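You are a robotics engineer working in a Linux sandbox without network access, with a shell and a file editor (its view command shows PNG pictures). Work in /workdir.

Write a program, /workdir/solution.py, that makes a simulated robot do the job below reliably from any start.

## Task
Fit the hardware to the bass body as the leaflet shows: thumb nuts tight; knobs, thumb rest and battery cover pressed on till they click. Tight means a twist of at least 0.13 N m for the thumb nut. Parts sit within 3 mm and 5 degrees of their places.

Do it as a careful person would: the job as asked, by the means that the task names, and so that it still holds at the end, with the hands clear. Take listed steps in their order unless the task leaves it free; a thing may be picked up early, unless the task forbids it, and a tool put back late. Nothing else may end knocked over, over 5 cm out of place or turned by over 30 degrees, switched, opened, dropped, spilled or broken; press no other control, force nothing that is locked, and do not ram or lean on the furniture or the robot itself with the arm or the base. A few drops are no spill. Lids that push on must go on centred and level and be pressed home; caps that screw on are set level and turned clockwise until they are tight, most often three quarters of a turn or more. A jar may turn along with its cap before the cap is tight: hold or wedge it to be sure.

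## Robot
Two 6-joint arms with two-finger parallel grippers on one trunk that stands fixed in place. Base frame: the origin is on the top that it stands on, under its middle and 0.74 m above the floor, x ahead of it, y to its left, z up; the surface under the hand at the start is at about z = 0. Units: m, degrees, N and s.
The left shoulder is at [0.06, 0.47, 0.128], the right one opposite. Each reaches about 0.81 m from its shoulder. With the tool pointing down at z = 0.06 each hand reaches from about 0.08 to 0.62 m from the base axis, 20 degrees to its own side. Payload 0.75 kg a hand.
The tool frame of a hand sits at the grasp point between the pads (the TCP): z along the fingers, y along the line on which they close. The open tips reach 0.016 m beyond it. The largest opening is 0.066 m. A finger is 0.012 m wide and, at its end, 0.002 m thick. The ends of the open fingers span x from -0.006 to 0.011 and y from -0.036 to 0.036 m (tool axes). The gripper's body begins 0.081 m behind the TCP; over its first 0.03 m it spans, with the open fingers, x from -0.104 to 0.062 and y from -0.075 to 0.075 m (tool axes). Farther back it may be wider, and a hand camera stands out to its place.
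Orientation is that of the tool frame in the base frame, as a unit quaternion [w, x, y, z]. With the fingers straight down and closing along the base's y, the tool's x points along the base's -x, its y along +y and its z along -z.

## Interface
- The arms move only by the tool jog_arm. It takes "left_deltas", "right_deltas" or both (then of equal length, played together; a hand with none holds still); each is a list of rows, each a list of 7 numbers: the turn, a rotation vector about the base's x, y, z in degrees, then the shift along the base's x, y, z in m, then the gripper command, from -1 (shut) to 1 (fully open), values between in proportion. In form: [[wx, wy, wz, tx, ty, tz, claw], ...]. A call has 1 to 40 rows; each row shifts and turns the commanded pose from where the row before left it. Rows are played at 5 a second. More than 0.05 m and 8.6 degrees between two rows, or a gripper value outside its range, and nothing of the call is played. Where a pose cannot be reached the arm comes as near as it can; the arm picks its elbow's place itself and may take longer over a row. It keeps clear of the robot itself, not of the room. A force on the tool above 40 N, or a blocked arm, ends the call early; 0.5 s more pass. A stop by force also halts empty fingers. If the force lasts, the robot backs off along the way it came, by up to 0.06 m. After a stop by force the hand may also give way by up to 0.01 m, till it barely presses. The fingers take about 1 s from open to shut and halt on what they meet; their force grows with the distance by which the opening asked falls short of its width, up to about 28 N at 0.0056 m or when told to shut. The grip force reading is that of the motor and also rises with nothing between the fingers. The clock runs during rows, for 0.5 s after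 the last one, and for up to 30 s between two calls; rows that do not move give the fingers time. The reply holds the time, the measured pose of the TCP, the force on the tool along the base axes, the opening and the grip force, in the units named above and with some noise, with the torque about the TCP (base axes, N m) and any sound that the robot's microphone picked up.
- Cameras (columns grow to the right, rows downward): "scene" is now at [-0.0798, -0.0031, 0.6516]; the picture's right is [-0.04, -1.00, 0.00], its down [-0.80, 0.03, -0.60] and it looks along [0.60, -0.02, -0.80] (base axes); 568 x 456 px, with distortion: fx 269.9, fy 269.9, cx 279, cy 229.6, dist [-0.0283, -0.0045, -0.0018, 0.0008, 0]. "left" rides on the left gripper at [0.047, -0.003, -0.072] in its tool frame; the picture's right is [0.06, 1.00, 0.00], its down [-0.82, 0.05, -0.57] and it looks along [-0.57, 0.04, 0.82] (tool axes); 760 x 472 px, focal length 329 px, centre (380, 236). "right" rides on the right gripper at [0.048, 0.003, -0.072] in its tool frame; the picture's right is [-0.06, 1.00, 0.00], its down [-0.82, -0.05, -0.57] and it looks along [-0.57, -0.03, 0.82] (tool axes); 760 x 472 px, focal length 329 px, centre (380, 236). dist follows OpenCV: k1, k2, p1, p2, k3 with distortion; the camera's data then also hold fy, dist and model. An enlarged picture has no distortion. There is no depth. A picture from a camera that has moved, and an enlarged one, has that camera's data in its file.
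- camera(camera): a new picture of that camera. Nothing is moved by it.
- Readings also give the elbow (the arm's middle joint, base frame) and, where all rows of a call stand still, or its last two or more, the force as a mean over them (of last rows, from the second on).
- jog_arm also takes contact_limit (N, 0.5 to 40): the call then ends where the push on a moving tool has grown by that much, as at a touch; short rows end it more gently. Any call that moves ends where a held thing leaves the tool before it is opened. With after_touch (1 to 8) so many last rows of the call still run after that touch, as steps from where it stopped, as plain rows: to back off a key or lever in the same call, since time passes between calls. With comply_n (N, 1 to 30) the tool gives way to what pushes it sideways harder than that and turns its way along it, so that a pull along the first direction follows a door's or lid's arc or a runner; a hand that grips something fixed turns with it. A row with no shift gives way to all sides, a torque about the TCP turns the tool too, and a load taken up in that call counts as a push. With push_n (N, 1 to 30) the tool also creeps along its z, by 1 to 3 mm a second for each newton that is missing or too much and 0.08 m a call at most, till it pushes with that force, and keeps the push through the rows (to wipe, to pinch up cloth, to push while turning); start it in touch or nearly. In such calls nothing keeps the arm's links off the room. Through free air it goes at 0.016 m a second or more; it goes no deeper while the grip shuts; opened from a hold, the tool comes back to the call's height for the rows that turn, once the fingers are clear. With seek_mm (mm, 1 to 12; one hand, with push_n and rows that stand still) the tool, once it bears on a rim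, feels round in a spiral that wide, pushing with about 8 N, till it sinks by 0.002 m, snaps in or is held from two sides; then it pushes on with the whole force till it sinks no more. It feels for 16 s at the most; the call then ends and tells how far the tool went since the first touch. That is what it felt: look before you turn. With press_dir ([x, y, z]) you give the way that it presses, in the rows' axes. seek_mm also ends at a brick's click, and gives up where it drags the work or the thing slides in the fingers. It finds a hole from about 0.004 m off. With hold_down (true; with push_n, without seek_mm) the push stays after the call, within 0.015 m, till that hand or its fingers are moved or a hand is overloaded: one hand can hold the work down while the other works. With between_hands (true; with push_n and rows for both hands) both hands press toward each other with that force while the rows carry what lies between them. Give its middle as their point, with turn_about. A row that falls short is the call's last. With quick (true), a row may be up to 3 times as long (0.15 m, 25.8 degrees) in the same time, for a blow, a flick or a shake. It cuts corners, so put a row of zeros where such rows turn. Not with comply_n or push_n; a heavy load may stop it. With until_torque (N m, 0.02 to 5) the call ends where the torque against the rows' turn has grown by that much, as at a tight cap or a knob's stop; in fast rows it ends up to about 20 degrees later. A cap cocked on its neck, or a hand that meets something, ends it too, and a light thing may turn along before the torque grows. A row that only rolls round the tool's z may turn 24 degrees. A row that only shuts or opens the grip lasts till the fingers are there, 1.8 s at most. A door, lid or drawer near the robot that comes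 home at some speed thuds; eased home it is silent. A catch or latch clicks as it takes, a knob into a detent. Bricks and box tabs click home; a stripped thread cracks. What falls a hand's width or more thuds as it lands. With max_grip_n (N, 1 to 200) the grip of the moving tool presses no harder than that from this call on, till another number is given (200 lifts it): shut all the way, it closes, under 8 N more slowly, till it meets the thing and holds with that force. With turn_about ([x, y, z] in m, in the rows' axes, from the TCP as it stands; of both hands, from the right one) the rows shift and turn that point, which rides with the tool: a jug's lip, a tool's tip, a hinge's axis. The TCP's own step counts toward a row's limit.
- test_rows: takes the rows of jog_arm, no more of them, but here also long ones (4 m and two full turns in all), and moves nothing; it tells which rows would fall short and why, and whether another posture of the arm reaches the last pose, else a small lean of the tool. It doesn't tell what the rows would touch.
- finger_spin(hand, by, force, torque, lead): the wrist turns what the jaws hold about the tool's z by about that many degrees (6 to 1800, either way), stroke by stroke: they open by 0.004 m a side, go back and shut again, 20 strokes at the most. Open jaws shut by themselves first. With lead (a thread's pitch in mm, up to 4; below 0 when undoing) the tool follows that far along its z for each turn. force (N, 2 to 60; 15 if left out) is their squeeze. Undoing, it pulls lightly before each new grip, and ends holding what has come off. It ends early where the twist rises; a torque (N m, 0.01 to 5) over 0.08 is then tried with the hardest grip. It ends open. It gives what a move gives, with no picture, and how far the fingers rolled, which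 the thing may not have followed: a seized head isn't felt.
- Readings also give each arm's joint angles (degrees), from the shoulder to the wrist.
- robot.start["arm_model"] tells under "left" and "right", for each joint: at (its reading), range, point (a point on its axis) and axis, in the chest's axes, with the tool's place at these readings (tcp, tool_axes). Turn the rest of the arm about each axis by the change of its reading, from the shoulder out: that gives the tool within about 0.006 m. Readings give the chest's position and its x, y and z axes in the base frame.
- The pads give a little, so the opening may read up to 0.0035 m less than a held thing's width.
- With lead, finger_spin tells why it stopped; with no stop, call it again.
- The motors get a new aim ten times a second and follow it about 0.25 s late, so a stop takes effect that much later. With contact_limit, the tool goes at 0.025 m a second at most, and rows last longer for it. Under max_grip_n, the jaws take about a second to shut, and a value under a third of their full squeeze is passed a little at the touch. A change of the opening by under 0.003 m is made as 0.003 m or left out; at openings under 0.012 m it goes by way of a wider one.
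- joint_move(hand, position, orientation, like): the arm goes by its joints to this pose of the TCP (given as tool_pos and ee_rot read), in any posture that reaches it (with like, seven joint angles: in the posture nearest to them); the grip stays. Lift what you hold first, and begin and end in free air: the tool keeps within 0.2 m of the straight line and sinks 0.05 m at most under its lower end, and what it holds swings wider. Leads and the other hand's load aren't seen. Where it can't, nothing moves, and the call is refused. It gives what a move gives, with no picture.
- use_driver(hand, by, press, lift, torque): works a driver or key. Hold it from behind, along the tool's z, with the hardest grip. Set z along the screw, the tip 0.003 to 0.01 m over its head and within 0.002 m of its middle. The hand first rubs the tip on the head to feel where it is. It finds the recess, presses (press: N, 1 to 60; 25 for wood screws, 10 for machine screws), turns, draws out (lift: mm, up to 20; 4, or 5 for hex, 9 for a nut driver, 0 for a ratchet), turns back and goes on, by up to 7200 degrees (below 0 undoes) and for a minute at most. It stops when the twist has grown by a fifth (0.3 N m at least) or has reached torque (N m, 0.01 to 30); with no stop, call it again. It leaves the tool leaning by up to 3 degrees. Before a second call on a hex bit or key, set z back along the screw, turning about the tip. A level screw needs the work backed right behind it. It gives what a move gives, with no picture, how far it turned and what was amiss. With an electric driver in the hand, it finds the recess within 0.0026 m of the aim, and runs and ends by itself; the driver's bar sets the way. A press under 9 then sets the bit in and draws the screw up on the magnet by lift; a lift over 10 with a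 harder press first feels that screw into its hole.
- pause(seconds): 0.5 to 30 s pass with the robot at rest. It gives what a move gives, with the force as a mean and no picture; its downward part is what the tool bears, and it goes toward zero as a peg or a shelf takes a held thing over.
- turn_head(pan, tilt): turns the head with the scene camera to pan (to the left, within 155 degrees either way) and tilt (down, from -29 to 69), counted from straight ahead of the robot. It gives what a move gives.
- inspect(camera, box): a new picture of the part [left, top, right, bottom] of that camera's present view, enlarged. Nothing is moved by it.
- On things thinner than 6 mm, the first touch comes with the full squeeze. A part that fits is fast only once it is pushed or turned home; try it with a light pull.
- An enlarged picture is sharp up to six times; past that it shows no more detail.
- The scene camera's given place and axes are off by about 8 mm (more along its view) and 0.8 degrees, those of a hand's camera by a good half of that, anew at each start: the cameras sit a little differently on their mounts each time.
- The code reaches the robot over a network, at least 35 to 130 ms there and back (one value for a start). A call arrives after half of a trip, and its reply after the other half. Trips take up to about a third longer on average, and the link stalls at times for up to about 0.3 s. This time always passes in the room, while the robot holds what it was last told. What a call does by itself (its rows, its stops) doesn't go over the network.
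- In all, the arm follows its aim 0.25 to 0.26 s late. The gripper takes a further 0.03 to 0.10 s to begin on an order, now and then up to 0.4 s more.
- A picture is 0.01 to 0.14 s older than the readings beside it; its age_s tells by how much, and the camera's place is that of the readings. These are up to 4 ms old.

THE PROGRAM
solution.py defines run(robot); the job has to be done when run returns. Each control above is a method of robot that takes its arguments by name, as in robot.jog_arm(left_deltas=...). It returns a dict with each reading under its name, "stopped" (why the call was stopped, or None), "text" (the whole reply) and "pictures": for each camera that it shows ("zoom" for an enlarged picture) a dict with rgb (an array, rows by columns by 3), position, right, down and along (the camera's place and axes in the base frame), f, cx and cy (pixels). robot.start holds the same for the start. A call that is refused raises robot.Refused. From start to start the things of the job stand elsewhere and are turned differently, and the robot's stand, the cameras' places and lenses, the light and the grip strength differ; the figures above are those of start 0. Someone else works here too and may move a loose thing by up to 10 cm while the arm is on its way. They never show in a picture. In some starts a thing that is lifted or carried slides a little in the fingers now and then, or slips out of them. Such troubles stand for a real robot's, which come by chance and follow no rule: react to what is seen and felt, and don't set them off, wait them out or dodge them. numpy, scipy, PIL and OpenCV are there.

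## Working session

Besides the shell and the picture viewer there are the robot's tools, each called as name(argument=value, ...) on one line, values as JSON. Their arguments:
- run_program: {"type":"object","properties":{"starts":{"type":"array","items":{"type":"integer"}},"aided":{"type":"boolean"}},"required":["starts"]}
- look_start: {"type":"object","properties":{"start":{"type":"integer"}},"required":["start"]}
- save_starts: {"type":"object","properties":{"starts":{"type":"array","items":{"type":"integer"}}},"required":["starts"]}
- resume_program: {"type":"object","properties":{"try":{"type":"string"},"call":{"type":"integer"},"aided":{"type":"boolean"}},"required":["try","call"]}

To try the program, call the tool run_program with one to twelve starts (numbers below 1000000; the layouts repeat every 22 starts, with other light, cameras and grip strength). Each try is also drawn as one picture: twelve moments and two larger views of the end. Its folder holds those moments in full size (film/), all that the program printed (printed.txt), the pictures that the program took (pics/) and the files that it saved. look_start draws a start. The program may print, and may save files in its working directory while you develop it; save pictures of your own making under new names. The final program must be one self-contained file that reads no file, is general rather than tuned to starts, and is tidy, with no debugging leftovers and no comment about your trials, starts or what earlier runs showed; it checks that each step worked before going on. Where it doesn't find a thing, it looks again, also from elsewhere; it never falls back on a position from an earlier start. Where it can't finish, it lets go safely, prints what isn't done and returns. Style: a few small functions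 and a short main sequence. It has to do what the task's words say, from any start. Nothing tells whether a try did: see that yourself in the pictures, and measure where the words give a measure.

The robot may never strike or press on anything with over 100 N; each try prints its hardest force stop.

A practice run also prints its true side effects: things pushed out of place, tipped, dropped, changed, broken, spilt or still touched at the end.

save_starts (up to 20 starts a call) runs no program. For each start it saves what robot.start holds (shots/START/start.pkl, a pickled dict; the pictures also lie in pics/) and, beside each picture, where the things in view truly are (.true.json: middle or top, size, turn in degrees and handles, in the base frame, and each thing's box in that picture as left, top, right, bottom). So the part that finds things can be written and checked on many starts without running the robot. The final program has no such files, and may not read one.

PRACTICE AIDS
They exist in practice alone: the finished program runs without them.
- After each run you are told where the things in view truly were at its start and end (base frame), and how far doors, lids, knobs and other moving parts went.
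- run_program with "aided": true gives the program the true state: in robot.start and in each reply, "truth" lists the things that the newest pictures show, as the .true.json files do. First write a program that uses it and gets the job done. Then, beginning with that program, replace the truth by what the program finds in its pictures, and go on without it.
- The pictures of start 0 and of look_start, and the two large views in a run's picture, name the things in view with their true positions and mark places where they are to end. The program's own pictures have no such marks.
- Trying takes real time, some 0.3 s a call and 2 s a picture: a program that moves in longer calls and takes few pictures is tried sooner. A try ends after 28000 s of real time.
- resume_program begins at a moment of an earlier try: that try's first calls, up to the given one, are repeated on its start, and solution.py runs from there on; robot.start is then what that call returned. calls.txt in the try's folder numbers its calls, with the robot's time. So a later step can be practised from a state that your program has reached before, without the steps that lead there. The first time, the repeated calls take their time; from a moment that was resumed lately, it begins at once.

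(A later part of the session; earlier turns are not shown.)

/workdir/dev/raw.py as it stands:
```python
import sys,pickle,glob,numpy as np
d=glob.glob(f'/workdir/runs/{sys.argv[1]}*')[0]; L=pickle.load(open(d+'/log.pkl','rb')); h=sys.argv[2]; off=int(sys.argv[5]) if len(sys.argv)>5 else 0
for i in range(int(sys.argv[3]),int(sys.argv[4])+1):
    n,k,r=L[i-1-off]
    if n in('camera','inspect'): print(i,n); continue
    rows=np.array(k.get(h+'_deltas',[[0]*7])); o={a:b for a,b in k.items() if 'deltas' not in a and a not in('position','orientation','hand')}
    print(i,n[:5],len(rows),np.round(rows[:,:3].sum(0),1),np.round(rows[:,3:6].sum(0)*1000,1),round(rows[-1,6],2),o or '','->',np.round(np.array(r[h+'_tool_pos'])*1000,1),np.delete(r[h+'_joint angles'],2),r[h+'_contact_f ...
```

run_program(starts=[34,35,36,37,38,39,40,41,27,33], aided=true)

```text
start 34: the program ran to its end; ended at 34 s after 23 calls; force stops 0; side effects: none; picture: runs/027_start34/film.png
truly, at the start (base frame, m): bass body middle [0.297, -0.011, 0.028], turned -177.0 degrees; pickup middle [0.656, 0.265, 0.014], turned -4.0 degrees; pickup middle [0.242, 0.344, 0.014], turned -153.0 degrees; preamp module middle [0.522, 0.277, 0.009], turned 16.0 degrees; block battery middle [0.445, 0.441, 0.009], turned -174.0 degrees; bridge plate middle [0.356, -0.314, 0.006], turned 96.0 degrees; saddle middle [0.506, -0.53, 0.009], turned -87.0 degrees; saddle middle [0.529, -0.403, 0.009], turned -104.0 degrees; saddle middle [0.341, -0.416, 0.009], turned -97.0 degrees; saddle middle [0.556, -0.49, 0.009], turned 178.0 degrees; control plate middle [0.639, -0.438, 0.016], turned -99.0 degrees; battery cover middle [0.291, 0.201, 0.006], turned 163.0 degrees; thumb rest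 middle [0.343, 0.317, 0.008], turned -94.0 degrees; dome knob middle [0.448, 0.215, 0.009], turned -51.0 degrees; dome knob middle [0.392, 0.262, 0.009], turned 72.0 degrees; dome knob middle [0.543, 0.337, 0.009], turned 47.0 degrees
truly, at the end (base frame, m): bass body middle [0.297, -0.011, 0.028], turned -177.0 degrees; pickup middle [0.656, 0.265, 0.014], turned -4.0 degrees; pickup middle [0.242, 0.344, 0.014], turned -153.0 degrees; preamp module middle [0.522, 0.277, 0.009], turned 16.0 degrees; block battery middle [0.445, 0.441, 0.009], turned -174.0 degrees; bridge plate middle [0.356, -0.314, 0.006], turned 96.0 degrees; saddle middle [0.506, -0.53, 0.009], turned -87.0 degrees; saddle middle [0.529, -0.403, 0.009], turned -104.0 degrees; saddle middle [0.341, -0.416, 0.009], turned -97.0 degrees; saddle middle [0.556, -0.49, 0.009], turned 178.0 degrees; control plate middle [0.639, -0.438, 0.016], turned -99.0 degrees; battery cover middle [0.291, 0.201, 0.006], turned 163.0 degrees; thumb rest middle [0.343, 0.317, 0.008], turned -94.0 degrees; dome knob middle [0.448, 0.215, 0.009], turned -51.0 degrees; dome knob middle [0.392, 0.262, 0.009], turned 72.0 degrees; dome knob middle [0.543, 0.337, 0.009], turned 47.0 degrees
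Stopped: no clear way for the arm
Not fitted: battery, preamp, pickup, pickup, control plate, bridge plate, thumb nut, thumb nut, thumb nut, thumb nut, saddle, saddle, saddle, saddle, knob, knob, knob, thumb rest, battery cover
calls 23 robot s 33.6 real 36 cpu 7 MB 215

start 35: the program ran to its end; ended at 1804 s after 933 calls; force stops 0; side effects: none; picture: runs/027_start35/film.png
truly, at the start (base frame, m): bass body middle [0.344, 0.041, 0.028], turned -91.0 degrees; pickup middle [0.217, 0.33, 0.014], turned -135.0 degrees; pickup middle [0.232, 0.44, 0.014], turned 74.0 degrees; preamp module middle [0.373, 0.387, 0.009], turned -167.0 degrees; block battery middle [0.664, 0.47, 0.009], turned 133.0 degrees; bridge plate middle [0.41, -0.258, 0.006], turned 173.0 degrees; saddle middle [0.475, -0.25, 0.009], turned -63.0 degrees; saddle middle [0.579, -0.404, 0.009], turned 178.0 degrees; saddle middle [0.388, -0.386, 0.009], turned -115.0 degrees; saddle middle [0.508, -0.325, 0.009], turned 76.0 degrees; control plate middle [0.292, -0.314, 0.016], turned -86.0 degrees; battery cover middle [0.578, 0.292, 0.006], turned -24.0 degrees; thumb rest middle [0.359, 0.321, 0.008], turned -25.0 degrees; dome knob middle [0.43, 0.294, 0.009], turned 153.0 degrees; dome knob middle [0.484, 0.414, 0.009], turned 154.0 degrees; dome knob middle [0.347, 0.498, 0.009], turned 40.0 degrees
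truly, at the end (base frame, m): bass body middle [0.336, 0.032, 0.028], turned -91.0 degrees; pickup middle [0.342, 0.065, 0.04], turned -91.0 degrees; pickup middle [0.34, -0.02, 0.04], turned 89.0 degrees; block battery middle [0.437, -0.035, 0.027], turned -91.0 degrees; bridge plate middle [0.337, -0.111, 0.046], turned 89.0 degrees; saddle middle [0.309, -0.11, 0.053], turned 89.0 degrees; saddle middle [0.366, -0.111, 0.053], turned 89.0 degrees; saddle middle [0.347, -0.111, 0.053], turned -91.0 degrees; saddle middle [0.328, -0.11, 0.053], turned 89.0 degrees; control plate middle [0.238, -0.055, 0.044], turned -91.0 degrees; battery cover middle [0.437, -0.036, 0.043], turned -91.0 degrees; thumb rest middle [0.411, 0.049, 0.048], turned -92.0 degrees; dome knob middle [0.239, -0.017, 0.059], turned 62.0 degrees; dome knob middle [0.238, -0.055, 0.059], turned 61.0 degrees; dome knob middle [0.237, -0.093, 0.059], turned -24.0 degrees; thumb nut middle [0.395, -0.113, 0.053], turned -89.0 degrees
All parts are fitted.
calls 933 robot s 1803.8 real 1633 cpu 151 MB 301

start 36: the program ran to its end; ended at 39 s after 23 calls; force stops 0; side effects: none; picture: runs/027_start36/film.png
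truly, at the start (base frame, m): bass body middle [0.287, 0.022, 0.028], turned -171.0 degrees; pickup middle [0.397, 0.24, 0.014], turned -99.0 degrees; pickup middle [0.344, 0.417, 0.014], turned -64.0 degrees; preamp module middle [0.336, 0.323, 0.009], turned 25.0 degrees; block battery middle [0.245, 0.326, 0.009], turned -52.0 degrees; bridge plate middle [0.379, -0.293, 0.006], turned -158.0 degrees; saddle middle [0.548, -0.437, 0.009], turned -148.0 degrees; saddle middle [0.533, -0.343, 0.009], turned -66.0 degrees; saddle middle [0.581, -0.388, 0.009], turned -164.0 degrees; saddle middle [0.3, -0.184, 0.009], turned -117.0 degrees; control plate middle [0.259, -0.401, 0.016], turned 63.0 degrees; battery cover middle [0.556, 0.445, 0.006], turned 55.0 degrees; thumb rest middle [0.617, 0.254, 0.008], turned -46.0 degrees; dome knob middle [0.526, 0.227, 0.009], turned -27.0 degrees; dome knob middle [0.495, 0.36, 0.009], turned -157.0 degrees; dome knob middle [0.499, 0.285, 0.009], turned -132.0 degrees
truly, at the end (base frame, m): bass body middle [0.287, 0.022, 0.028], turned -171.0 degrees; pickup middle [0.397, 0.24, 0.014], turned -99.0 degrees; pickup middle [0.344, 0.417, 0.014], turned -64.0 degrees; preamp module middle [0.336, 0.323, 0.009], turned 25.0 degrees; block battery middle [0.245, 0.326, 0.009], turned -52.0 degrees; bridge plate middle [0.379, -0.293, 0.006], turned -158.0 degrees; saddle middle [0.548, -0.437, 0.009], turned -148.0 degrees; saddle middle [0.533, -0.343, 0.009], turned -66.0 degrees; saddle middle [0.581, -0.388, 0.009], turned -164.0 degrees; saddle middle [0.3, -0.184, 0.009], turned -117.0 degrees; control plate middle [0.259, -0.401, 0.016], turned 63.0 degrees; battery cover middle [0.556, 0.445, 0.006], turned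 55.0 degrees; thumb rest middle [0.617, 0.254, 0.008], turned -46.0 degrees; dome knob middle [0.526, 0.227, 0.009], turned -27.0 degrees; dome knob middle [0.495, 0.36, 0.009], turned -157.0 degrees; dome knob middle [0.499, 0.285, 0.009], turned -132.0 degrees
Stopped: no clear way for the arm
Not fitted: battery, preamp, pickup, pickup, control plate, bridge plate, thumb nut, thumb nut, thumb nut, thumb nut, saddle, saddle, saddle, saddle, knob, knob, knob, thumb rest, battery cover
calls 23 robot s 38.9 real 37 cpu 6 MB 204

start 37: the program ran to its end; ended at 1964 s after 966 calls; force stops 1, the hardest at 43 N; side effects: none; picture: runs/027_start37/film.png
truly, at the start (base frame, m): bass body middle [0.261, 0.005, 0.028], turned 81.0 degrees; pickup middle [0.435, 0.333, 0.014], turned -165.0 degrees; pickup middle [0.47, 0.465, 0.014], turned 159.0 degrees; preamp module middle [0.212, 0.276, 0.009], turned 49.0 degrees; block battery middle [0.617, 0.243, 0.009], turned 163.0 degrees; bridge plate middle [0.357, -0.274, 0.006], turned -99.0 degrees; saddle middle [0.529, -0.49, 0.009], turned 12.0 degrees; saddle middle [0.437, -0.392, 0.009], turned -52.0 degrees; saddle middle [0.477, -0.47, 0.009], turned -11.0 degrees; saddle middle [0.617, -0.293, 0.009], turned -19.0 degrees; control plate middle [0.264, -0.424, 0.016], turned -5.0 degrees; battery cover middle [0.295, 0.375, 0.006], turned 11.0 degrees; thumb rest middle [0.524, 0.257, 0.008], turned -31.0 degrees; dome knob middle [0.599, 0.4, 0.009], turned 53.0 degrees; dome knob middle [0.354, 0.327, 0.009], turned 1.0 degrees; dome knob middle [0.223, 0.331, 0.009], turned -157.0 degrees
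truly, at the end (base frame, m): bass body middle [0.257, 0.006, 0.028], turned 81.0 degrees; pickup middle [0.247, -0.028, 0.04], turned -98.0 degrees; pickup middle [0.26, 0.056, 0.04], turned 81.0 degrees; block battery middle [0.165, 0.085, 0.027], turned 81.0 degrees; bridge plate middle [0.274, 0.147, 0.046], turned 81.0 degrees; saddle middle [0.529, -0.49, 0.009], turned 12.0 degrees; saddle middle [0.127, -0.017, 0.009], turned -94.0 degrees; saddle middle [0.477, -0.47, 0.009], turned -11.0 degrees; saddle middle [0.303, 0.143, 0.053], turned -99.0 degrees; control plate middle [0.366, 0.079, 0.044], turned 81.0 degrees; battery cover middle [0.295, 0.375, 0.006], turned 11.0 degrees; thumb rest middle [0.524, 0.257, 0.008], turned -31.0 degrees; dome knob middle [0.599, 0.4, 0.009], turned 53.0 degrees; dome knob middle [0.354, 0.327, 0.009], turned 1.0 degrees; dome knob middle [0.223, 0.331, 0.009], turned -157.0 degrees; thumb nut middle [0.355, 0.008, 0.056], turned 26.0 degrees
Not fitted: saddle, saddle, saddle, knob, knob, knob, thumb rest, battery cover
calls 966 robot s 1963.5 real 1790 cpu 197 MB 454

start 38: the program ran to its end; ended at 1839 s after 911 calls; force stops 0; side effects: none; picture: runs/027_start38/film.png
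truly, at the start (base frame, m): bass body middle [0.289, 0.02, 0.028], turned -90.0 degrees; pickup middle [0.327, 0.283, 0.014], turned 76.0 degrees; pickup middle [0.227, 0.392, 0.014], turned 95.0 degrees; preamp module middle [0.547, 0.39, 0.009], turned 20.0 degrees; block battery middle [0.546, 0.293, 0.009], turned 37.0 degrees; bridge plate middle [0.407, -0.305, 0.006], turned -8.0 degrees; saddle middle [0.505, -0.249, 0.009], turned 130.0 degrees; saddle middle [0.099, -0.248, 0.009], turned 74.0 degrees; saddle middle [0.471, -0.093, 0.009], turned -116.0 degrees; saddle middle [0.218, -0.466, 0.009], turned -174.0 degrees; control plate middle [0.287, -0.515, 0.016], turned -178.0 degrees; battery cover middle [0.506, 0.173, 0.006], turned -92.0 degrees; thumb rest middle [0.116, 0.256, 0.008], turned -107.0 degrees; dome knob middle [0.477, 0.248, 0.009], turned 20.0 degrees; dome knob middle [0.423, 0.413, 0.009], turned 7.0 degrees; dome knob middle [0.468, 0.324, 0.009], turned -56.0 degrees
truly, at the end (base frame, m): bass body middle [0.286, 0.012, 0.028], turned -89.0 degrees; pickup middle [0.29, 0.045, 0.04], turned 91.0 degrees; pickup middle [0.292, -0.04, 0.04], turned 91.0 degrees; bridge plate middle [0.293, -0.132, 0.046], turned -89.0 degrees; saddle middle [0.303, -0.131, 0.053], turned -89.0 degrees; saddle middle [0.265, -0.132, 0.053], turned 91.0 degrees; saddle middle [0.284, -0.131, 0.053], turned -89.0 degrees; saddle middle [0.322, -0.131, 0.053], turned 91.0 degrees; control plate middle [0.191, -0.079, 0.044], turned -89.0 degrees; battery cover middle [0.389, -0.052, 0.043], turned -89.0 degrees; thumb rest middle [0.36, 0.032, 0.048], turned -89.0 degrees; dome knob middle [0.191, -0.041, 0.059], turned -68.0 degrees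; dome knob middle [0.192, -0.117, 0.059], turned 62.0 degrees; dome knob middle [0.191, -0.079, 0.059], turned 111.0 degrees; thumb nut middle [0.235, -0.133, 0.053], turned 171.0 degrees; thumb nut middle [0.189, -0.008, 0.056], turned -85.0 degrees
All parts are fitted.
calls 911 robot s 1838.5 real 1755 cpu 144 MB 298

start 39: the program ran to its end; ended at 1975 s after 1006 calls; force stops 0; side effects: none; picture: runs/027_start39/film.png
truly, at the start (base frame, m): bass body middle [0.327, -0.011, 0.028], turned -82.0 degrees; pickup middle [0.357, 0.291, 0.014], turned 83.0 degrees; pickup middle [0.401, 0.38, 0.014], turned 91.0 degrees; preamp module middle [0.576, 0.332, 0.009], turned -16.0 degrees; block battery middle [0.11, 0.237, 0.009], turned -17.0 degrees; bridge plate middle [0.383, -0.316, 0.006], turned -96.0 degrees; saddle middle [0.274, -0.515, 0.009], turned 167.0 degrees; saddle middle [0.374, -0.458, 0.009], turned -114.0 degrees; saddle middle [0.447, -0.506, 0.009], turned -70.0 degrees; saddle middle [0.21, -0.421, 0.009], turned 84.0 degrees; control plate middle [0.263, -0.379, 0.016], turned -92.0 degrees; battery cover middle [0.243, 0.269, 0.006], turned -179.0 degrees; thumb rest middle [0.185, 0.423, 0.008], turned 74.0 degrees; dome knob middle [0.268, 0.348, 0.009], turned 164.0 degrees; dome knob middle [0.514, 0.242, 0.009], turned 68.0 degrees; dome knob middle [0.687, 0.256, 0.009], turned 123.0 degrees
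truly, at the end (base frame, m): bass body middle [0.323, -0.014, 0.028], turned -83.0 degrees; pickup middle [0.324, 0.02, 0.04], turned 97.0 degrees; pickup middle [0.334, -0.064, 0.04], turned -83.0 degrees; block battery middle [0.433, -0.065, 0.027], turned -83.0 degrees; bridge plate middle [0.345, -0.155, 0.046], turned -83.0 degrees; saddle middle [0.374, -0.151, 0.053], turned -84.0 degrees; saddle middle [0.336, -0.156, 0.053], turned -84.0 degrees; saddle middle [0.355, -0.154, 0.053], turned -83.0 degrees; saddle middle [0.317, -0.158, 0.053], turned 97.0 degrees; control plate middle [0.238, -0.114, 0.044], turned -83.0 degrees; battery cover middle [0.433, -0.066, 0.043], turned -83.0 degrees; thumb rest middle [0.394, 0.014, 0.048], turned -83.0 degrees; dome knob middle [0.238, -0.114, 0.059], turned 141.0 degrees; dome knob middle [0.234, -0.077, 0.059], turned -100.0 degrees; dome knob middle [0.243, -0.152, 0.059], turned 6.0 degrees; thumb nut middle [0.229, -0.043, 0.056], turned -90.0 degrees
All parts are fitted.
calls 1006 robot s 1974.7 real 1795 cpu 172 MB 339

start 40: the program ran to its end; ended at 7 s after 11 calls; force stops 0; side effects: none; picture: runs/027_start40/film.png
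truly, at the start (base frame, m): bass body middle [0.384, -0.03, 0.028], turned -89.0 degrees; pickup middle [0.267, 0.304, 0.014], turned -87.0 degrees; pickup middle [0.252, 0.427, 0.014], turned 67.0 degrees; preamp module middle [0.183, 0.155, 0.009], turned 58.0 degrees; block battery middle [0.366, 0.337, 0.009], turned 8.0 degrees; bridge plate middle [0.381, -0.349, 0.006], turned -145.0 degrees; saddle middle [0.498, -0.322, 0.009], turned 142.0 degrees; saddle middle [0.367, -0.575, 0.009], turned 146.0 degrees; saddle middle [0.571, -0.301, 0.009], turned 51.0 degrees; saddle middle [0.108, -0.262, 0.009], turned 70.0 degrees; control plate middle [0.249, -0.349, 0.016], turned -99.0 degrees; battery cover middle [0.505, 0.444, 0.006], turned -131.0 degrees; thumb rest middle [0.461, 0.296, 0.008], turned 97.0 degrees; dome knob middle [0.428, 0.401, 0.009], turned -76.0 degrees; dome knob middle [0.651, 0.197, 0.009], turned -46.0 degrees; dome knob middle [0.542, 0.227, 0.009], turned -110.0 degrees
truly, at the end (base frame, m): bass body middle [0.384, -0.03, 0.028], turned -89.0 degrees; pickup middle [0.267, 0.304, 0.014], turned -87.0 degrees; pickup middle [0.252, 0.427, 0.014], turned 67.0 degrees; preamp module middle [0.183, 0.155, 0.009], turned 58.0 degrees; block battery middle [0.366, 0.337, 0.009], turned 8.0 degrees; bridge plate middle [0.381, -0.349, 0.006], turned -145.0 degrees; saddle middle [0.498, -0.322, 0.009], turned 142.0 degrees; saddle middle [0.367, -0.575, 0.009], turned 146.0 degrees; saddle middle [0.571, -0.301, 0.009], turned 51.0 degrees; saddle middle [0.108, -0.262, 0.009], turned 70.0 degrees; control plate middle [0.249, -0.349, 0.016], turned -99.0 degrees; battery cover middle [0.505, 0.444, 0.006], turned -131.0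 degrees; thumb rest middle [0.461, 0.296, 0.008], turned 97.0 degrees; dome knob middle [0.428, 0.401, 0.009], turned -76.0 degrees; dome knob middle [0.651, 0.197, 0.009], turned -46.0 degrees; dome knob middle [0.542, 0.227, 0.009], turned -110.0 degrees
Stopped: the body was not found
Not fitted: battery, preamp, pickup, pickup, control plate, bridge plate, thumb nut, thumb nut, thumb nut, thumb nut, saddle, saddle, saddle, saddle, knob, knob, knob, thumb rest, battery cover
calls 11 robot s 4.9 real 8 cpu 2 MB 201

start 41: the program ran to its end; ended at 1418 s after 621 calls; force stops 0; side effects: none; picture: runs/027_start41/film.png
truly, at the start (base frame, m): bass body middle [0.289, -0.063, 0.028], turned -1.0 degrees; pickup middle [0.4, 0.237, 0.014], turned -117.0 degrees; pickup middle [0.254, 0.362, 0.014], turned -21.0 degrees; preamp module middle [0.498, 0.31, 0.009], turned -159.0 degrees; block battery middle [0.557, 0.385, 0.009], turned 12.0 degrees; bridge plate middle [0.322, -0.589, 0.006], turned -87.0 degrees; saddle middle [0.17, -0.415, 0.009], turned -74.0 degrees; saddle middle [0.464, -0.325, 0.009], turned -156.0 degrees; saddle middle [0.465, -0.256, 0.009], turned -114.0 degrees; saddle middle [0.652, -0.288, 0.009], turned 93.0 degrees; control plate middle [0.317, -0.324, 0.016], turned -172.0 degrees; battery cover middle [0.394, 0.397, 0.006], turned -12.0 degrees; thumb rest middle [0.569, 0.292, 0.008], turned -86.0 degrees; dome knob middle [0.292, 0.127, 0.009], turned 136.0 degrees; dome knob middle [0.44, 0.138, 0.009], turned -155.0 degrees; dome knob middle [0.325, 0.342, 0.009], turned 25.0 degrees
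truly, at the end (base frame, m): bass body middle [0.29, -0.065, 0.028], turned 0.0 degrees; pickup middle [0.256, -0.062, 0.04], turned 180.0 degrees; pickup middle [0.341, -0.061, 0.04], turned 0.0 degrees; block battery middle [0.355, 0.037, 0.027], turned 0.0 degrees; bridge plate middle [0.322, -0.589, 0.006], turned -87.0 degrees; saddle middle [0.17, -0.415, 0.009], turned -74.0 degrees; saddle middle [0.464, -0.325, 0.009], turned -156.0 degrees; saddle middle [0.465, -0.256, 0.009], turned -114.0 degrees; saddle middle [0.652, -0.288, 0.009], turned 93.0 degrees; control plate middle [0.379, -0.162, 0.044], turned 180.0 degrees; battery cover middle [0.394, 0.397, 0.006], turned -12.0 degrees; thumb rest middle [0.569, 0.292, 0.008], turned -86.0 degrees; dome knob middle [0.292, 0.127, 0.009], turned 136.0 degrees; dome knob middle [0.44, 0.138, 0.009], turned -155.0 degrees; dome knob middle [0.325, 0.342, 0.009], turned 25.0 degrees; thumb nut middle [0.231, -0.255, 0.008], turned 167.0 degrees
Not fitted: bridge plate, thumb nut, thumb nut, thumb nut, thumb nut, saddle, saddle, saddle, saddle, knob, knob, knob, thumb rest, battery cover
calls 621 robot s 1418.1 real 1565 cpu 595 MB 474

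start 27: the program ran to its end; ended at 3353 s after 1605 calls; force stops 0; side effects: none; picture: runs/027_start27/film.png
truly, at the start (base frame, m): bass body middle [0.367, -0.018, 0.028], turned -87.0 degrees; pickup middle [0.278, 0.248, 0.014], turned -113.0 degrees; pickup middle [0.293, 0.352, 0.014], turned -114.0 degrees; preamp module middle [0.393, 0.45, 0.009], turned 139.0 degrees; block battery middle [0.275, 0.471, 0.009], turned -85.0 degrees; bridge plate middle [0.518, -0.444, 0.006], turned 127.0 degrees; saddle middle [0.156, -0.119, 0.009], turned 79.0 degrees; saddle middle [0.402, -0.499, 0.009], turned -166.0 degrees; saddle middle [0.671, -0.334, 0.009], turned 45.0 degrees; saddle middle [0.325, -0.408, 0.009], turned 43.0 degrees; control plate middle [0.255, -0.527, 0.016], turned -114.0 degrees; battery cover middle [0.495, 0.359, 0.006], turned 148.0 degrees; thumb rest middle [0.425, 0.266, 0.008], turned 6.0 degrees; dome knob middle [0.079, 0.151, 0.009], turned 62.0 degrees; dome knob middle [0.543, 0.241, 0.009], turned -141.0 degrees; dome knob middle [0.374, 0.225, 0.009], turned -97.0 degrees
truly, at the end (base frame, m): bass body middle [0.362, -0.024, 0.028], turned -87.0 degrees; pickup middle [0.365, 0.01, 0.04], turned -87.0 degrees; pickup middle [0.369, -0.075, 0.04], turned 93.0 degrees; block battery middle [0.467, -0.084, 0.027], turned -87.0 degrees; bridge plate middle [0.373, -0.166, 0.046], turned 93.0 degrees; saddle middle [0.345, -0.167, 0.053], turned 93.0 degrees; saddle middle [0.383, -0.166, 0.053], turned -87.0 degrees; saddle middle [0.402, -0.165, 0.053], turned -87.0 degrees; saddle middle [0.364, -0.167, 0.053], turned 93.0 degrees; control plate middle [0.269, -0.117, 0.044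], turned -87.0 degrees; battery cover middle [0.495, 0.359, 0.006], turned 148.0 degrees; thumb rest middle [0.425, 0.266, 0.008], turned 6.0 degrees; dome knob middle [0.023, 0.33, 0.01], turned 0.0 degrees; dome knob middle [0.543, 0.241, 0.009], turned -141.0 degrees; dome knob middle [0.374, 0.225, 0.009], turned -97.0 degrees; thumb nut middle [0.266, -0.046, 0.056], turned 71.0 degrees
Not fitted: knob, knob, knob, thumb rest, battery cover
calls 1605 robot s 3352.5 real 3098 cpu 501 MB 387

start 33: the program ran to its end; ended at 2795 s after 1428 calls; force stops 0; side effects: none; picture: runs/027_start33/film.png
truly, at the start (base frame, m): bass body middle [0.287, 0.023, 0.028], turned 0.0 degrees; pickup middle [0.373, 0.241, 0.014], turned 149.0 degrees; pickup middle [0.382, 0.399, 0.014], turned 173.0 degrees; preamp module middle [0.216, 0.293, 0.009], turned -35.0 degrees; block battery middle [0.556, 0.237, 0.009], turned -17.0 degrees; bridge plate middle [0.419, -0.186, 0.006], turned -80.0 degrees; saddle middle [0.38, -0.468, 0.009], turned 60.0 degrees; saddle middle [0.146, -0.349, 0.009], turned -73.0 degrees; saddle middle [0.528, -0.514, 0.009], turned -101.0 degrees; saddle middle [0.394, -0.307, 0.009], turned -143.0 degrees; control plate middle [0.144, -0.23, 0.016], turned -173.0 degrees; battery cover middle [0.573, 0.336, 0.006], turned 50.0 degrees; thumb rest middle [0.481, 0.317, 0.008], turned 89.0 degrees; dome knob middle [0.467, 0.245, 0.009], turned 168.0 degrees; dome knob middle [0.538, 0.423, 0.009], turned -122.0 degrees; dome knob middle [0.671, 0.238, 0.009], turned 133.0 degrees
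truly, at the end (base frame, m): bass body middle [0.289, 0.027, 0.028], turned -6.0 degrees; pickup middle [0.255, 0.035, 0.04], turned 174.0 degrees; pickup middle [0.339, 0.026, 0.04], turned 174.0 degrees; bridge plate middle [0.431, 0.017, 0.046], turned -6.0 degrees; saddle middle [0.432, 0.026, 0.053], turned -6.0 degrees; saddle middle [0.43, 0.007, 0.053], turned 174.0 degrees; saddle middle [0.433, 0.045, 0.053], turned -6.0 degrees; saddle middle [0.428, -0.011, 0.053], turned -6.0 degrees; control plate middle [0.368, -0.078, 0.044], turned 174.0 degrees; battery cover middle [0.364, 0.122, 0.043], turned -6.0 degrees; thumb rest middle [0.278, 0.103, 0.048], turned 174.0 degrees; dome knob middle [0.33, -0.074, 0.059], turned 11.0 degrees; dome knob middle [0.406, -0.082, 0.059], turned 55.0 degrees; dome knob middle [0.368, -0.078, 0.059], turned 5.0 degrees; thumb nut middle [0.439, -0.085, 0.056], turned 146.0 degrees; thumb nut middle [0.296, -0.071, 0.056], turned 24.0 degrees
All parts are fitted.
calls 1428 robot s 2795.2 real 2486 cpu 206 MB 429
```

```bash
cd /workdir; python3 dev/rep.py 027 | cut -c1-1700
```

```text
027_start27 3344s | 0@45 bayL0~ bayR0 <67:battery held thing left tool> ex <79:battery no hand can take battery> ex <89:battery no hand can take battery> ex <99:battery no hand can take battery> ex bayR45~ <113:battery battery is not where it was> ex bayR45~ <146:battery battery has been moved> bayR56~ <154:battery battery is not where it was> ex bayR45~ <173:battery fingers missed battery> ex bayR11~ <218:battery battery is not where it was> ex bayR56~ <249:battery battery is not where it was> ex <272:battery no hand can take battery> ex bayL34~ <294:battery no clear way for arm> bayR34~ <299:battery no clear way for arm> bayR34~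 bayR0 P0 | 1@350 prpL0~ prpR0 P0 | 2@397 pipL0 | 3@423 pipL0~ pipR0 | 4@455 coeR0 | 5@473 breR0 | 6@495 thtR0 TT10 | 7@582 thtR0 TT4 | 8@652 thtR0 TT12 | 9@735 thtR0 TT9 | 10@827 saeR0 <835:saddle held thing left tool> ex saeR0~ saeL0~ saeR56~ saeR0 P0 | 11@1180 saeR0 | 12@1202 saeR0 | 13@1226 saeR24~ saeR0 | 14@1264 knbL4 <1272:knob held thing left tool> ex knbL0~
027_start33 2790s | 0@45 bayL8 P0 | 1@81 prpL0~ prpR0 P0 | 2@137 pipL0 | 3@165 pipL0 | 4@187 coeR0 | 5@208 breR16 | 6@240 thtR0 TT16 | 7@336 thtR0 TT7 | 8@430 thtR24~ thtR0 TT12 | 9@609 thtR0~ thtL0 <636:thumb nut hand does not get there> thtL0 <651:thumb nut hand does not get there> thtL0 <759:thumb nut hand does not get there> TT15 | 10@843 saeR8 o | 11@890 saeR16 | 12@920 saeR0~ saeL0 <936:saddle no clear way for arm> saeL0 <944:saddle saddle is not where it was> ex <960:saddle no hand can take saddle> ex <976:saddle no hand can take saddle> ex saeL24~ saeL0 o o o o o o | 13@1107 saeR0~ saeL0 | 14@1147 knbL0~ knbR4 o P1 | 15@1217 knbL32~ knbR0 P1 | 16@1273 knbL0~ knbR0 P1 | 17@1333 thtL0 o P1 | 18@1384 barL0 P1
027_start34 28s 
027_start35 1798s | 0@45 bayL8~ bayR4 <63:battery battery is not where it was> ex bayL0~ bayR4 P0 | 1@131 prpL0 P0 | 2@166 pipL0 | 3@187 pipL0 | 4@209 coeR0 | 5@231 breR0 | 6@250 thtR0 TT6 | 7@326 thtR0 TT6 | 8@404 thtR0 TT3 | 9@481 thtR24~ <489:thumb nut no clear way for arm> thtR32~ <511:thumb nut no clear way for arm> thtR24~ <531:thumb nut no clear way for arm> thtR32~ thtR0 <562:thumb nut no clear way for arm> thtR0 TT2 | 10@649 saeR0 | 11@676 saeR0 | 12@699 saeR0 | 13@726 saeR0 | 14@749 knbL0 P1 | 15@784 knbL0 P1 | 16@817 knbL8 P1 | 17@852 thtL0 P1 | 18@882 barL32~ barR0 P1
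027_start36 31s 
027_start37 1964s | 0@47 bayL32~ bayL0 P0 | 1@94 prpL0 P0 | 2@126 pipL0 | 3@145 pipL0 | 4@171 coeR8~ coeL0 | 5@208 breR0~ <212:plate bridge plate is not where it was> ex breR0~ breL0 | 6@269 thtR0 TT14 | 7@355 thtR0~ thtL0 TT13 | 8@459 thtR0~ <466:thumb nut no clear way for arm> thtR0~ <488:thumb nut no clear way for arm> thtR0~ <509:thumb nut no clear way for arm> thtR0~ <532:thumb nut no clear way for arm> thtR0~ <554:thumb nut no clear way for arm> thtR0~ thtL0 TT4 | 9@664 thtR0~ thtL0 <678:thumb nut no clear way for arm> thtL0 TT8 | 10@764 saeR24~ saeL0 | 11@803 saeR0~ saeL0 <826:saddle held thing left tool> ex saeL0 <836:saddle no clear way for arm> saeL0 <848:at 43 N (readings are from after stop)> saeR0~ <860:saddle hand does not get there> saeR4~ <871:saddle hand does not get there> saeL8 <876:saddle no clear way for arm> saeR8~ <881:saddle no clear way for arm> saeL8 <886:saddle no clear way for arm> saeR8~ <891:saddle no clear way for arm> saeL8 <896:saddle no clear way for arm> saeR8~ <901:saddle no clear way for arm> saeL8 <906:saddle no clear way for arm> saeR8~ <911:saddle no clear way for arm> saeL8 <916:saddle no clear way for arm> saeR8~ <921:saddle no clear way for arm> saeL8 <926:saddle no clear way for arm> saeR8~ <931:saddle no clear way for arm> saeL8 <936:saddle no clear way for arm> saeR8~ <941:saddle no clear way for arm> saeL8 <946:saddle no clear way for arm> saeR8~ <951:saddle no clear way for arm> saeL8 <956:saddle no clear way for arm> saeR8~ <961:saddle no clear way for arm>
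027_start38 1832s | 0@45 bayL0~ bayR0 <66:battery hand does not get there> bayR0 P0 | 1@109 prpL0 P0 | 2@147 pipL0 | 3@168 pipL0 o | 4@210 coeR0 | 5@230 breR0 | 6@249 thtR0 TT7 | 7@335 thtR0 TT5 | 8@418 thtR0 TT4 | 9@497 thtR0 TT6 | 10@580 saeR0 | 11@602 saeR0 | 12@628 saeR0 | 13@651 saeR0~ saeR0 | 14@689 knbL0 P1 | 15@726 knbL0 P1 | 16@756 knbL0~ knbR0 P1 | 17@808 thtL0 P0 P1 | 18@855 barL0~ barR0 P1
027_start39 1969s | 0@45 bayL0~ bayR0 P0 | 1@93 prpL0~ prpR8 P0 | 2@140 pipL0 | 3@159 pipL0~ pipR0 <176:pickup pickup is not where it was> ex pipR0 | 4@215 coeR0 | 5@236 breR0 | 6@256 thtR0 TT4 | 7@335 thtR0 TT7 | 8@412 thtR0 TT6 | 9@492 thtR32~ <499:thumb nut no clear way for arm> thtR32~ thtR0 <531:thumb nut no clear way for arm> thtR0 <537:thumb nut no clear way for arm> thtR0 <543:thumb nut no clear way for arm> thtR0 TT2 | 10@675 saeR4 | 11@698 saeR0 | 12@722 saeR0 | 13@746 saeR0 | 14@768 knbL0 P1 | 15@804 knbL0~ knbR0 P1 | 16@852 knbL24~ <860:knob no clear way for arm> knbL32~ knbR0 P1 | 17@920 thtL4 P1 | 18@954 barL0~ barR0 P1
027_start40 1969s 
027_start41 1400s | 0@45 bayL0 P0 | 1@81 prpL0~ prpR0 P0 | 2@140 pipL0 | 3@169 pipL0~ pipR0 <187:pickup pickup is not where it was> ex pipL0~ pipR0 | 4@240 coeR0 | 5@258 <258:ge plate no hand can take bridge plate> ex <276:ge plate no hand can take bridge plate> ex <295:ge plate no hand can take bridge plate> ex <310:ge plate no hand can take bridge plate> ex <325:ge plate no hand can take bridge plate> ex <340:ge plate no hand can take bridge plate> ex <355:ge plate no hand can take bridge plate> ex <372:ge plate no hand can take bridge plate> ex <387:ge plate no hand can take bridge plate> ex <402:ge plate no hand can take bridge plate> ex <417:ge plate no hand can take bridge plate> ex <432:ge plate no hand can take bridge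 plate> ex <447:ge plate no hand can take bridge plate> ex <462:ge plate no hand can take bridge plate> ex <477:ge plate no hand can take bridge plate> ex <494:ge plate no hand can take bridge plate> ex <509:ge plate no hand can take bridge plate> ex <524:ge plate no hand can take bridge plate> ex <539:ge plate no hand can take bridge plate> ex <554:ge plate no hand can take bridge plate> ex <569:ge plate no hand can take bridge plate> ex <584:ge plate no hand can take bridge plate> ex <599:ge plate no hand can take bridge plate> ex <616:ge plate no hand can take bridge plate>
```

```bash
cd /workdir && for s in 34 36 40; do cat runs/027_start$s/log.txt | cut -c1-150; ls runs/027_start$s/pics | head -3; done; python3 - <<'E'
import cv2,numpy as np
ims=[cv2.imread(f'/workdir/runs/027_start{s}/film.png') for s in (34,36,40)]
print(ims[0].shape)
import glob
ims=[cv2.imread(sorted(glob.glob(f'/workdir/runs/027_start{s}/film/*'))[-1]) for s in (34,36,40)]
print(ims[0].shape, glob.glob('/workdir/runs/027_start34/film/*')[:20])
E
```

```text
13 11s cal left 413 0.91 0.03
15 16s cal left 451 0.91 0.08
17 20s cal left 400 0.91 0.14
19 23s cal left 306 0.91 0.27
21 28s cal left 391 0.91 0.35
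000_left.json
000_left.png
000_right.json
13 11s cal left 438 0.98 0.01
15 16s cal left 438 0.98 0.07
17 20s cal left 446 0.98 0.19
19 24s cal left 372 0.98 0.21
21 31s cal left 410 0.98 0.26
000_left.json
000_left.png
000_right.json
000_left.json
000_left.png
000_right.json
(1000, 1280, 3)
(400, 640, 3) ['/workdir/runs/027_start34/film/10_33s.png', '/workdir/runs/027_start34/film/06_16s.png', '/workdir/runs/027_start34/film/03_11s.png', '/workdir/runs/027_start34/film/02_6s.png', '/workdir/runs/027_start34/film/05_16s.png', '/workdir/runs/027_start34/film/01_6s.png', '/workdir/runs/027_start34/film/07_23s.png', '/workdir/runs/027_start34/film/00_0s.png', '/workdir/runs/027_start34/film/04_11s.png', '/workdir/runs/027_start34/film/09_33s.png', '/workdir/runs/027_start34/film/11_34s.png', '/workdir/runs/027_start34/film/08_23s.png']
```

```bash
cd /workdir && cat dev/troute.py; grep -h -B4 -A1 "no clear way" runs/027_start3[59]/log.txt | grep -v "body\|settle\|down" | cut -c1-150 | head -40; python3 dev/raw.py 027_start34 left 18 23 | cut -c1-200;  python3 dev/raw.py 027_start36 left 18 23 | cut -c1-200
```

```text
import harness as H
from harness import *
class R: pass
for ck in sys.argv[1:]:
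    H.RB=R(); b=restore(f'/workdir/runs/{ck}.pkl'); k,place=[(k,p) for k in KINDS for p in k.places][int(ck.split('_')[-1])]; part=next_part(b,k,place)
    rel=b.relief(part); leg=Planner(rel,b.arms,part).next_leg(b.body@place); a=leg.arm
    print(a.hand,b.table,fmt(leg.start),fmt(leg.goal),lean_of(leg.start@leg.grasp.tool)/DEG,leg.cost)
    for back in (0,12,35):
        t=backed_off(leg.start@leg.grasp.tool,back); q=a.solve(t); tool,(be,el,wr)=forward(a.shoulder,q); print(np.round(q/DEG),be.round(),rel.clearance(a,q,finger_points(40)).round())
484 962s   sight thumb nut 0.86 0.47 1.00 [-0.04 -0.05 -0.16] [-2.23 -0.92 -1.06]
488 971s   grip 19.80 20.20 33.00 [-0.08 -0.45  0.03] [ 1.96 -0.41  1.6 ]
489 973s TROUBLE thumb nut no clear way for the arm
493 978s   held 0.86 0.86 0.78 [-0.04 -0.01  0.02] [0.   0.08 1.53] [0.41 1.47 0.11] [ 0.39 -0.04  1.64]
--
510 1016s   grip 19.80 20.20 33.50 [0.13 0.3  0.16] [-1.72  0.05 -0.84]
511 1018s TROUBLE thumb nut no clear way for the arm
515 1023s   held 0.84 0.86 0.82 [-0.37 -1.19 -0.32] [-0.81  0.13  1.65] [-0.35  7.3  -0.26] [1.   0.13 3.11]
--
527 1050s   sight thumb nut 0.86 0.47 1.00 [-0.03 -0.05  0.06] [ 0.6  -0.4  -0.92]
530 1056s   grip 19.80 20.20 33.40 [ 0.39 -0.23  0.05] [-0.73  0.44  1.29]
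531 1059s TROUBLE thumb nut no clear way for the arm
535 1064s   held 0.85 0.85 0.79 [-0.19  0.19 -0.09] [0.21 0.1  1.28] [ 0.3   1.12 -0.07] [ 0.45 -0.02  1.35]
--
552 1101s   grip 19.80 20.20 33.20 [-0.22 -0.14 -0.04] [-0.13  0.94  1.22]
557 1123s   held 0.87 0.87 0.79 [-0.27 -1.15 -0.21] [-0.64  0.16  1.27] [-0.15 -0.67 -0.09] [-0.58  0.11  1.43]
560 1130s   laid [ 0.31 -0.35  0.44] [-0.15  0.4   1.98]
562 1133s LEG thumb nut right 20.20 0.00 True (168.3 -43.4 0.0 0.4°) (397.0 -110.7 45.0 -29.9°) 0.00
562 1133s TROUBLE thumb nut no clear way for the arm
568 1149s LEG thumb nut right 20.20 0.00 True (168.3 -43.4 0.0 150.4°) (397.0 -110.7 45.0 -29.9°) 0.00
--
495 1023s   sight thumb nut 0.80 0.39 1.00 [ 0.18 -0.12  0.28] [3.75 0.68 7.41]
498 1030s   grip 19.40 20.20 33.20 [ 0.04 -0.22  0.12] [0.92 0.39 2.69]
499 1032s TROUBLE thumb nut no clear way for the arm
503 1037s   held 0.86 0.86 0.74 [-0.24 -1.28 -0.15] [-0.37  0.21  0.59] [ 0.39 -3.81  0.37] [-1.21 -0.02  0.58]
--
522 1078s   grip 19.00 20.20 32.90 [-0.03  0.21 -0.26] [-1.19 -0.75 -0.27]
526 1096s   held 0.87 0.86 0.75 [-0.1  -1.06 -0.15] [-0.58  0.21  1.28] [ 0.48  1.87 -0.03] [-0.06  0.05  1.92]
529 1104s   laid [ 0.56 -0.23  0.04] [ 0.42  1.36 -0.32]
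531 1107s LEG thumb nut right 20.20 0.00 True (168.9 -42.5 0.0 0.0°) (402.6 -148.9 45.0 7.2°) 0.00
531 1107s TROUBLE thumb nut no clear way for the arm
537 1120s LEG thumb nut right 20.20 0.00 True (168.9 -42.5 0.0 150.0°) (402.6 -148.9 45.0 7.2°) 0.00
537 1120s TROUBLE thumb nut no clear way for the arm
543 1134s LEG thumb nut right 20.20 0.00 True (168.9 -42.5 0.0 -180.0°) (402.6 -148.9 45.0 7.2°) 0.09
543 1134s TROUBLE thumb nut no clear way for the arm
549 1151s LEG thumb nut right 20.20 0.00 True (168.9 -42.5 0.0 -30.0°) (402.6 -148.9 45.0 7.2°) 0.11
--
859 1692s   grip 18.70 19.50 33.10 [-0.52  0.05  0.07] [-1.39  0.2  -1.25]
860 1694s TROUBLE knob no clear way for the arm
864 1699s   held 0.83 0.85 0.66 [ 0.22 -0.03  0.05] [ 0.28  0.23 -0.03] [0.36 4.58 0.09] [1.5  0.21 0.04]
18 jog_a 10 [-27.   6.  -1.] [128.5 174.3  50.4] 1.0  -> [304.  111.4 195. ] [46.5  3.4 96.2 22.7 65.1 54.5] [5.1, -6.8, 1.7] 0.066 
19 camera
20 jog_a 17 [  33.2  -57.1 -100.3] [-166.7    4.9  -18.2] 1.0  -> [138.8 113.9 180. ] [ 92.4  -5.8 111.2 -30.7  66.7   7.7] [0.3, -6.3, 0.7] 0.066 
21 camera
22 jog_a 16 [-12.6  21.9  95.7] [162.5 361.6 100.8] 1.0  -> [302.7 478.5 283.2] [  0.4 -21.6 101.3  -3.   99.5   0.8] [2.1, 0.2, -3.7] 0.066 
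23 joint 1 [0 0 0] [0 0 0] 0  -> [301.2 470.5 280.2] [  0.2 -21.6 101.8  -0.4  99.7   0. ] [0.0, -1.7, 1.8] 0.066 
18 jog_a 13 [-29.2 -17.3   8.7] [-41.  105.    0.4] 1.0  -> [240.3 107.6 153.2] [ 53.4  -2.  112.   27.   52.   57.4] [3.9, -6.8, 0.6] 0.066 
19 camera
20 jog_a 29 [  34.7  -72.7 -136.5] [-87.7  18.7  39.6] 1.0  -> [152.6 128.1 193.8] [ 87.8  -7.9 109.3 -24.9  70.1 -38.4] [0.7, -1.7, -3.2] 0.066 
21 camera
22 jog_a 29 [-21.8  21.1 131.4] [147.4 340.8  85.1] 1.0  -> [302.3 470.3 283.1] [ -0.9 -21.6 101.3   1.1  99.8  -0.2] [1.2, 0.0, -2.1] 0.066 
23 joint 1 [0 0 0] [0 0 0] 0  -> [300.5 470.  279.6] [ -0.2 -21.6 101.9   0.2  99.8  -0.2] [1.2, 0.0, 2.8] 0.066 
```

```bash
cd /workdir && python3 - <<'E'
import cv2,numpy as np,glob
ims=[]
for s in (34,36,40,41):
    im=cv2.imread(f'/workdir/runs/027_start{s}/pics/000_scene.png'); ims.append(im)
cv2.imwrite('/tmp/a.png',np.vstack([np.hstack(ims[:2]),np.hstack(ims[2:])]))
print(sorted(glob.glob('/workdir/runs/027_start40/pics/*')))
E
```

```text
['/workdir/runs/027_start40/pics/000_left.json', '/workdir/runs/027_start40/pics/000_left.png', '/workdir/runs/027_start40/pics/000_right.json', '/workdir/runs/027_start40/pics/000_right.png', '/workdir/runs/027_start40/pics/000_scene.json', '/workdir/runs/027_start40/pics/000_scene.png', '/workdir/runs/027_start40/pics/004_zoom.json', '/workdir/runs/027_start40/pics/004_zoom.png', '/workdir/runs/027_start40/pics/005_zoom.json', '/workdir/runs/027_start40/pics/005_zoom.png', '/workdir/runs/027_start40/pics/007_zoom.json', '/workdir/runs/027_start40/pics/007_zoom.png', '/workdir/runs/027_start40/pics/008_zoom.json', '/workdir/runs/027_start40/pics/008_zoom.png', '/workdir/runs/027_start40/pics/009_zoom.json', '/workdir/runs/027_start40/pics/009_zoom.png', '/workdir/runs/027_start40/pics/010_zoom.json',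 '/workdir/runs/027_start40/pics/010_zoom.png', '/workdir/runs/027_start40/pics/011_zoom.json', '/workdir/runs/027_start40/pics/011_zoom.png', '/workdir/runs/027_start40/pics/012_zoom.json', '/workdir/runs/027_start40/pics/012_zoom.png']
```

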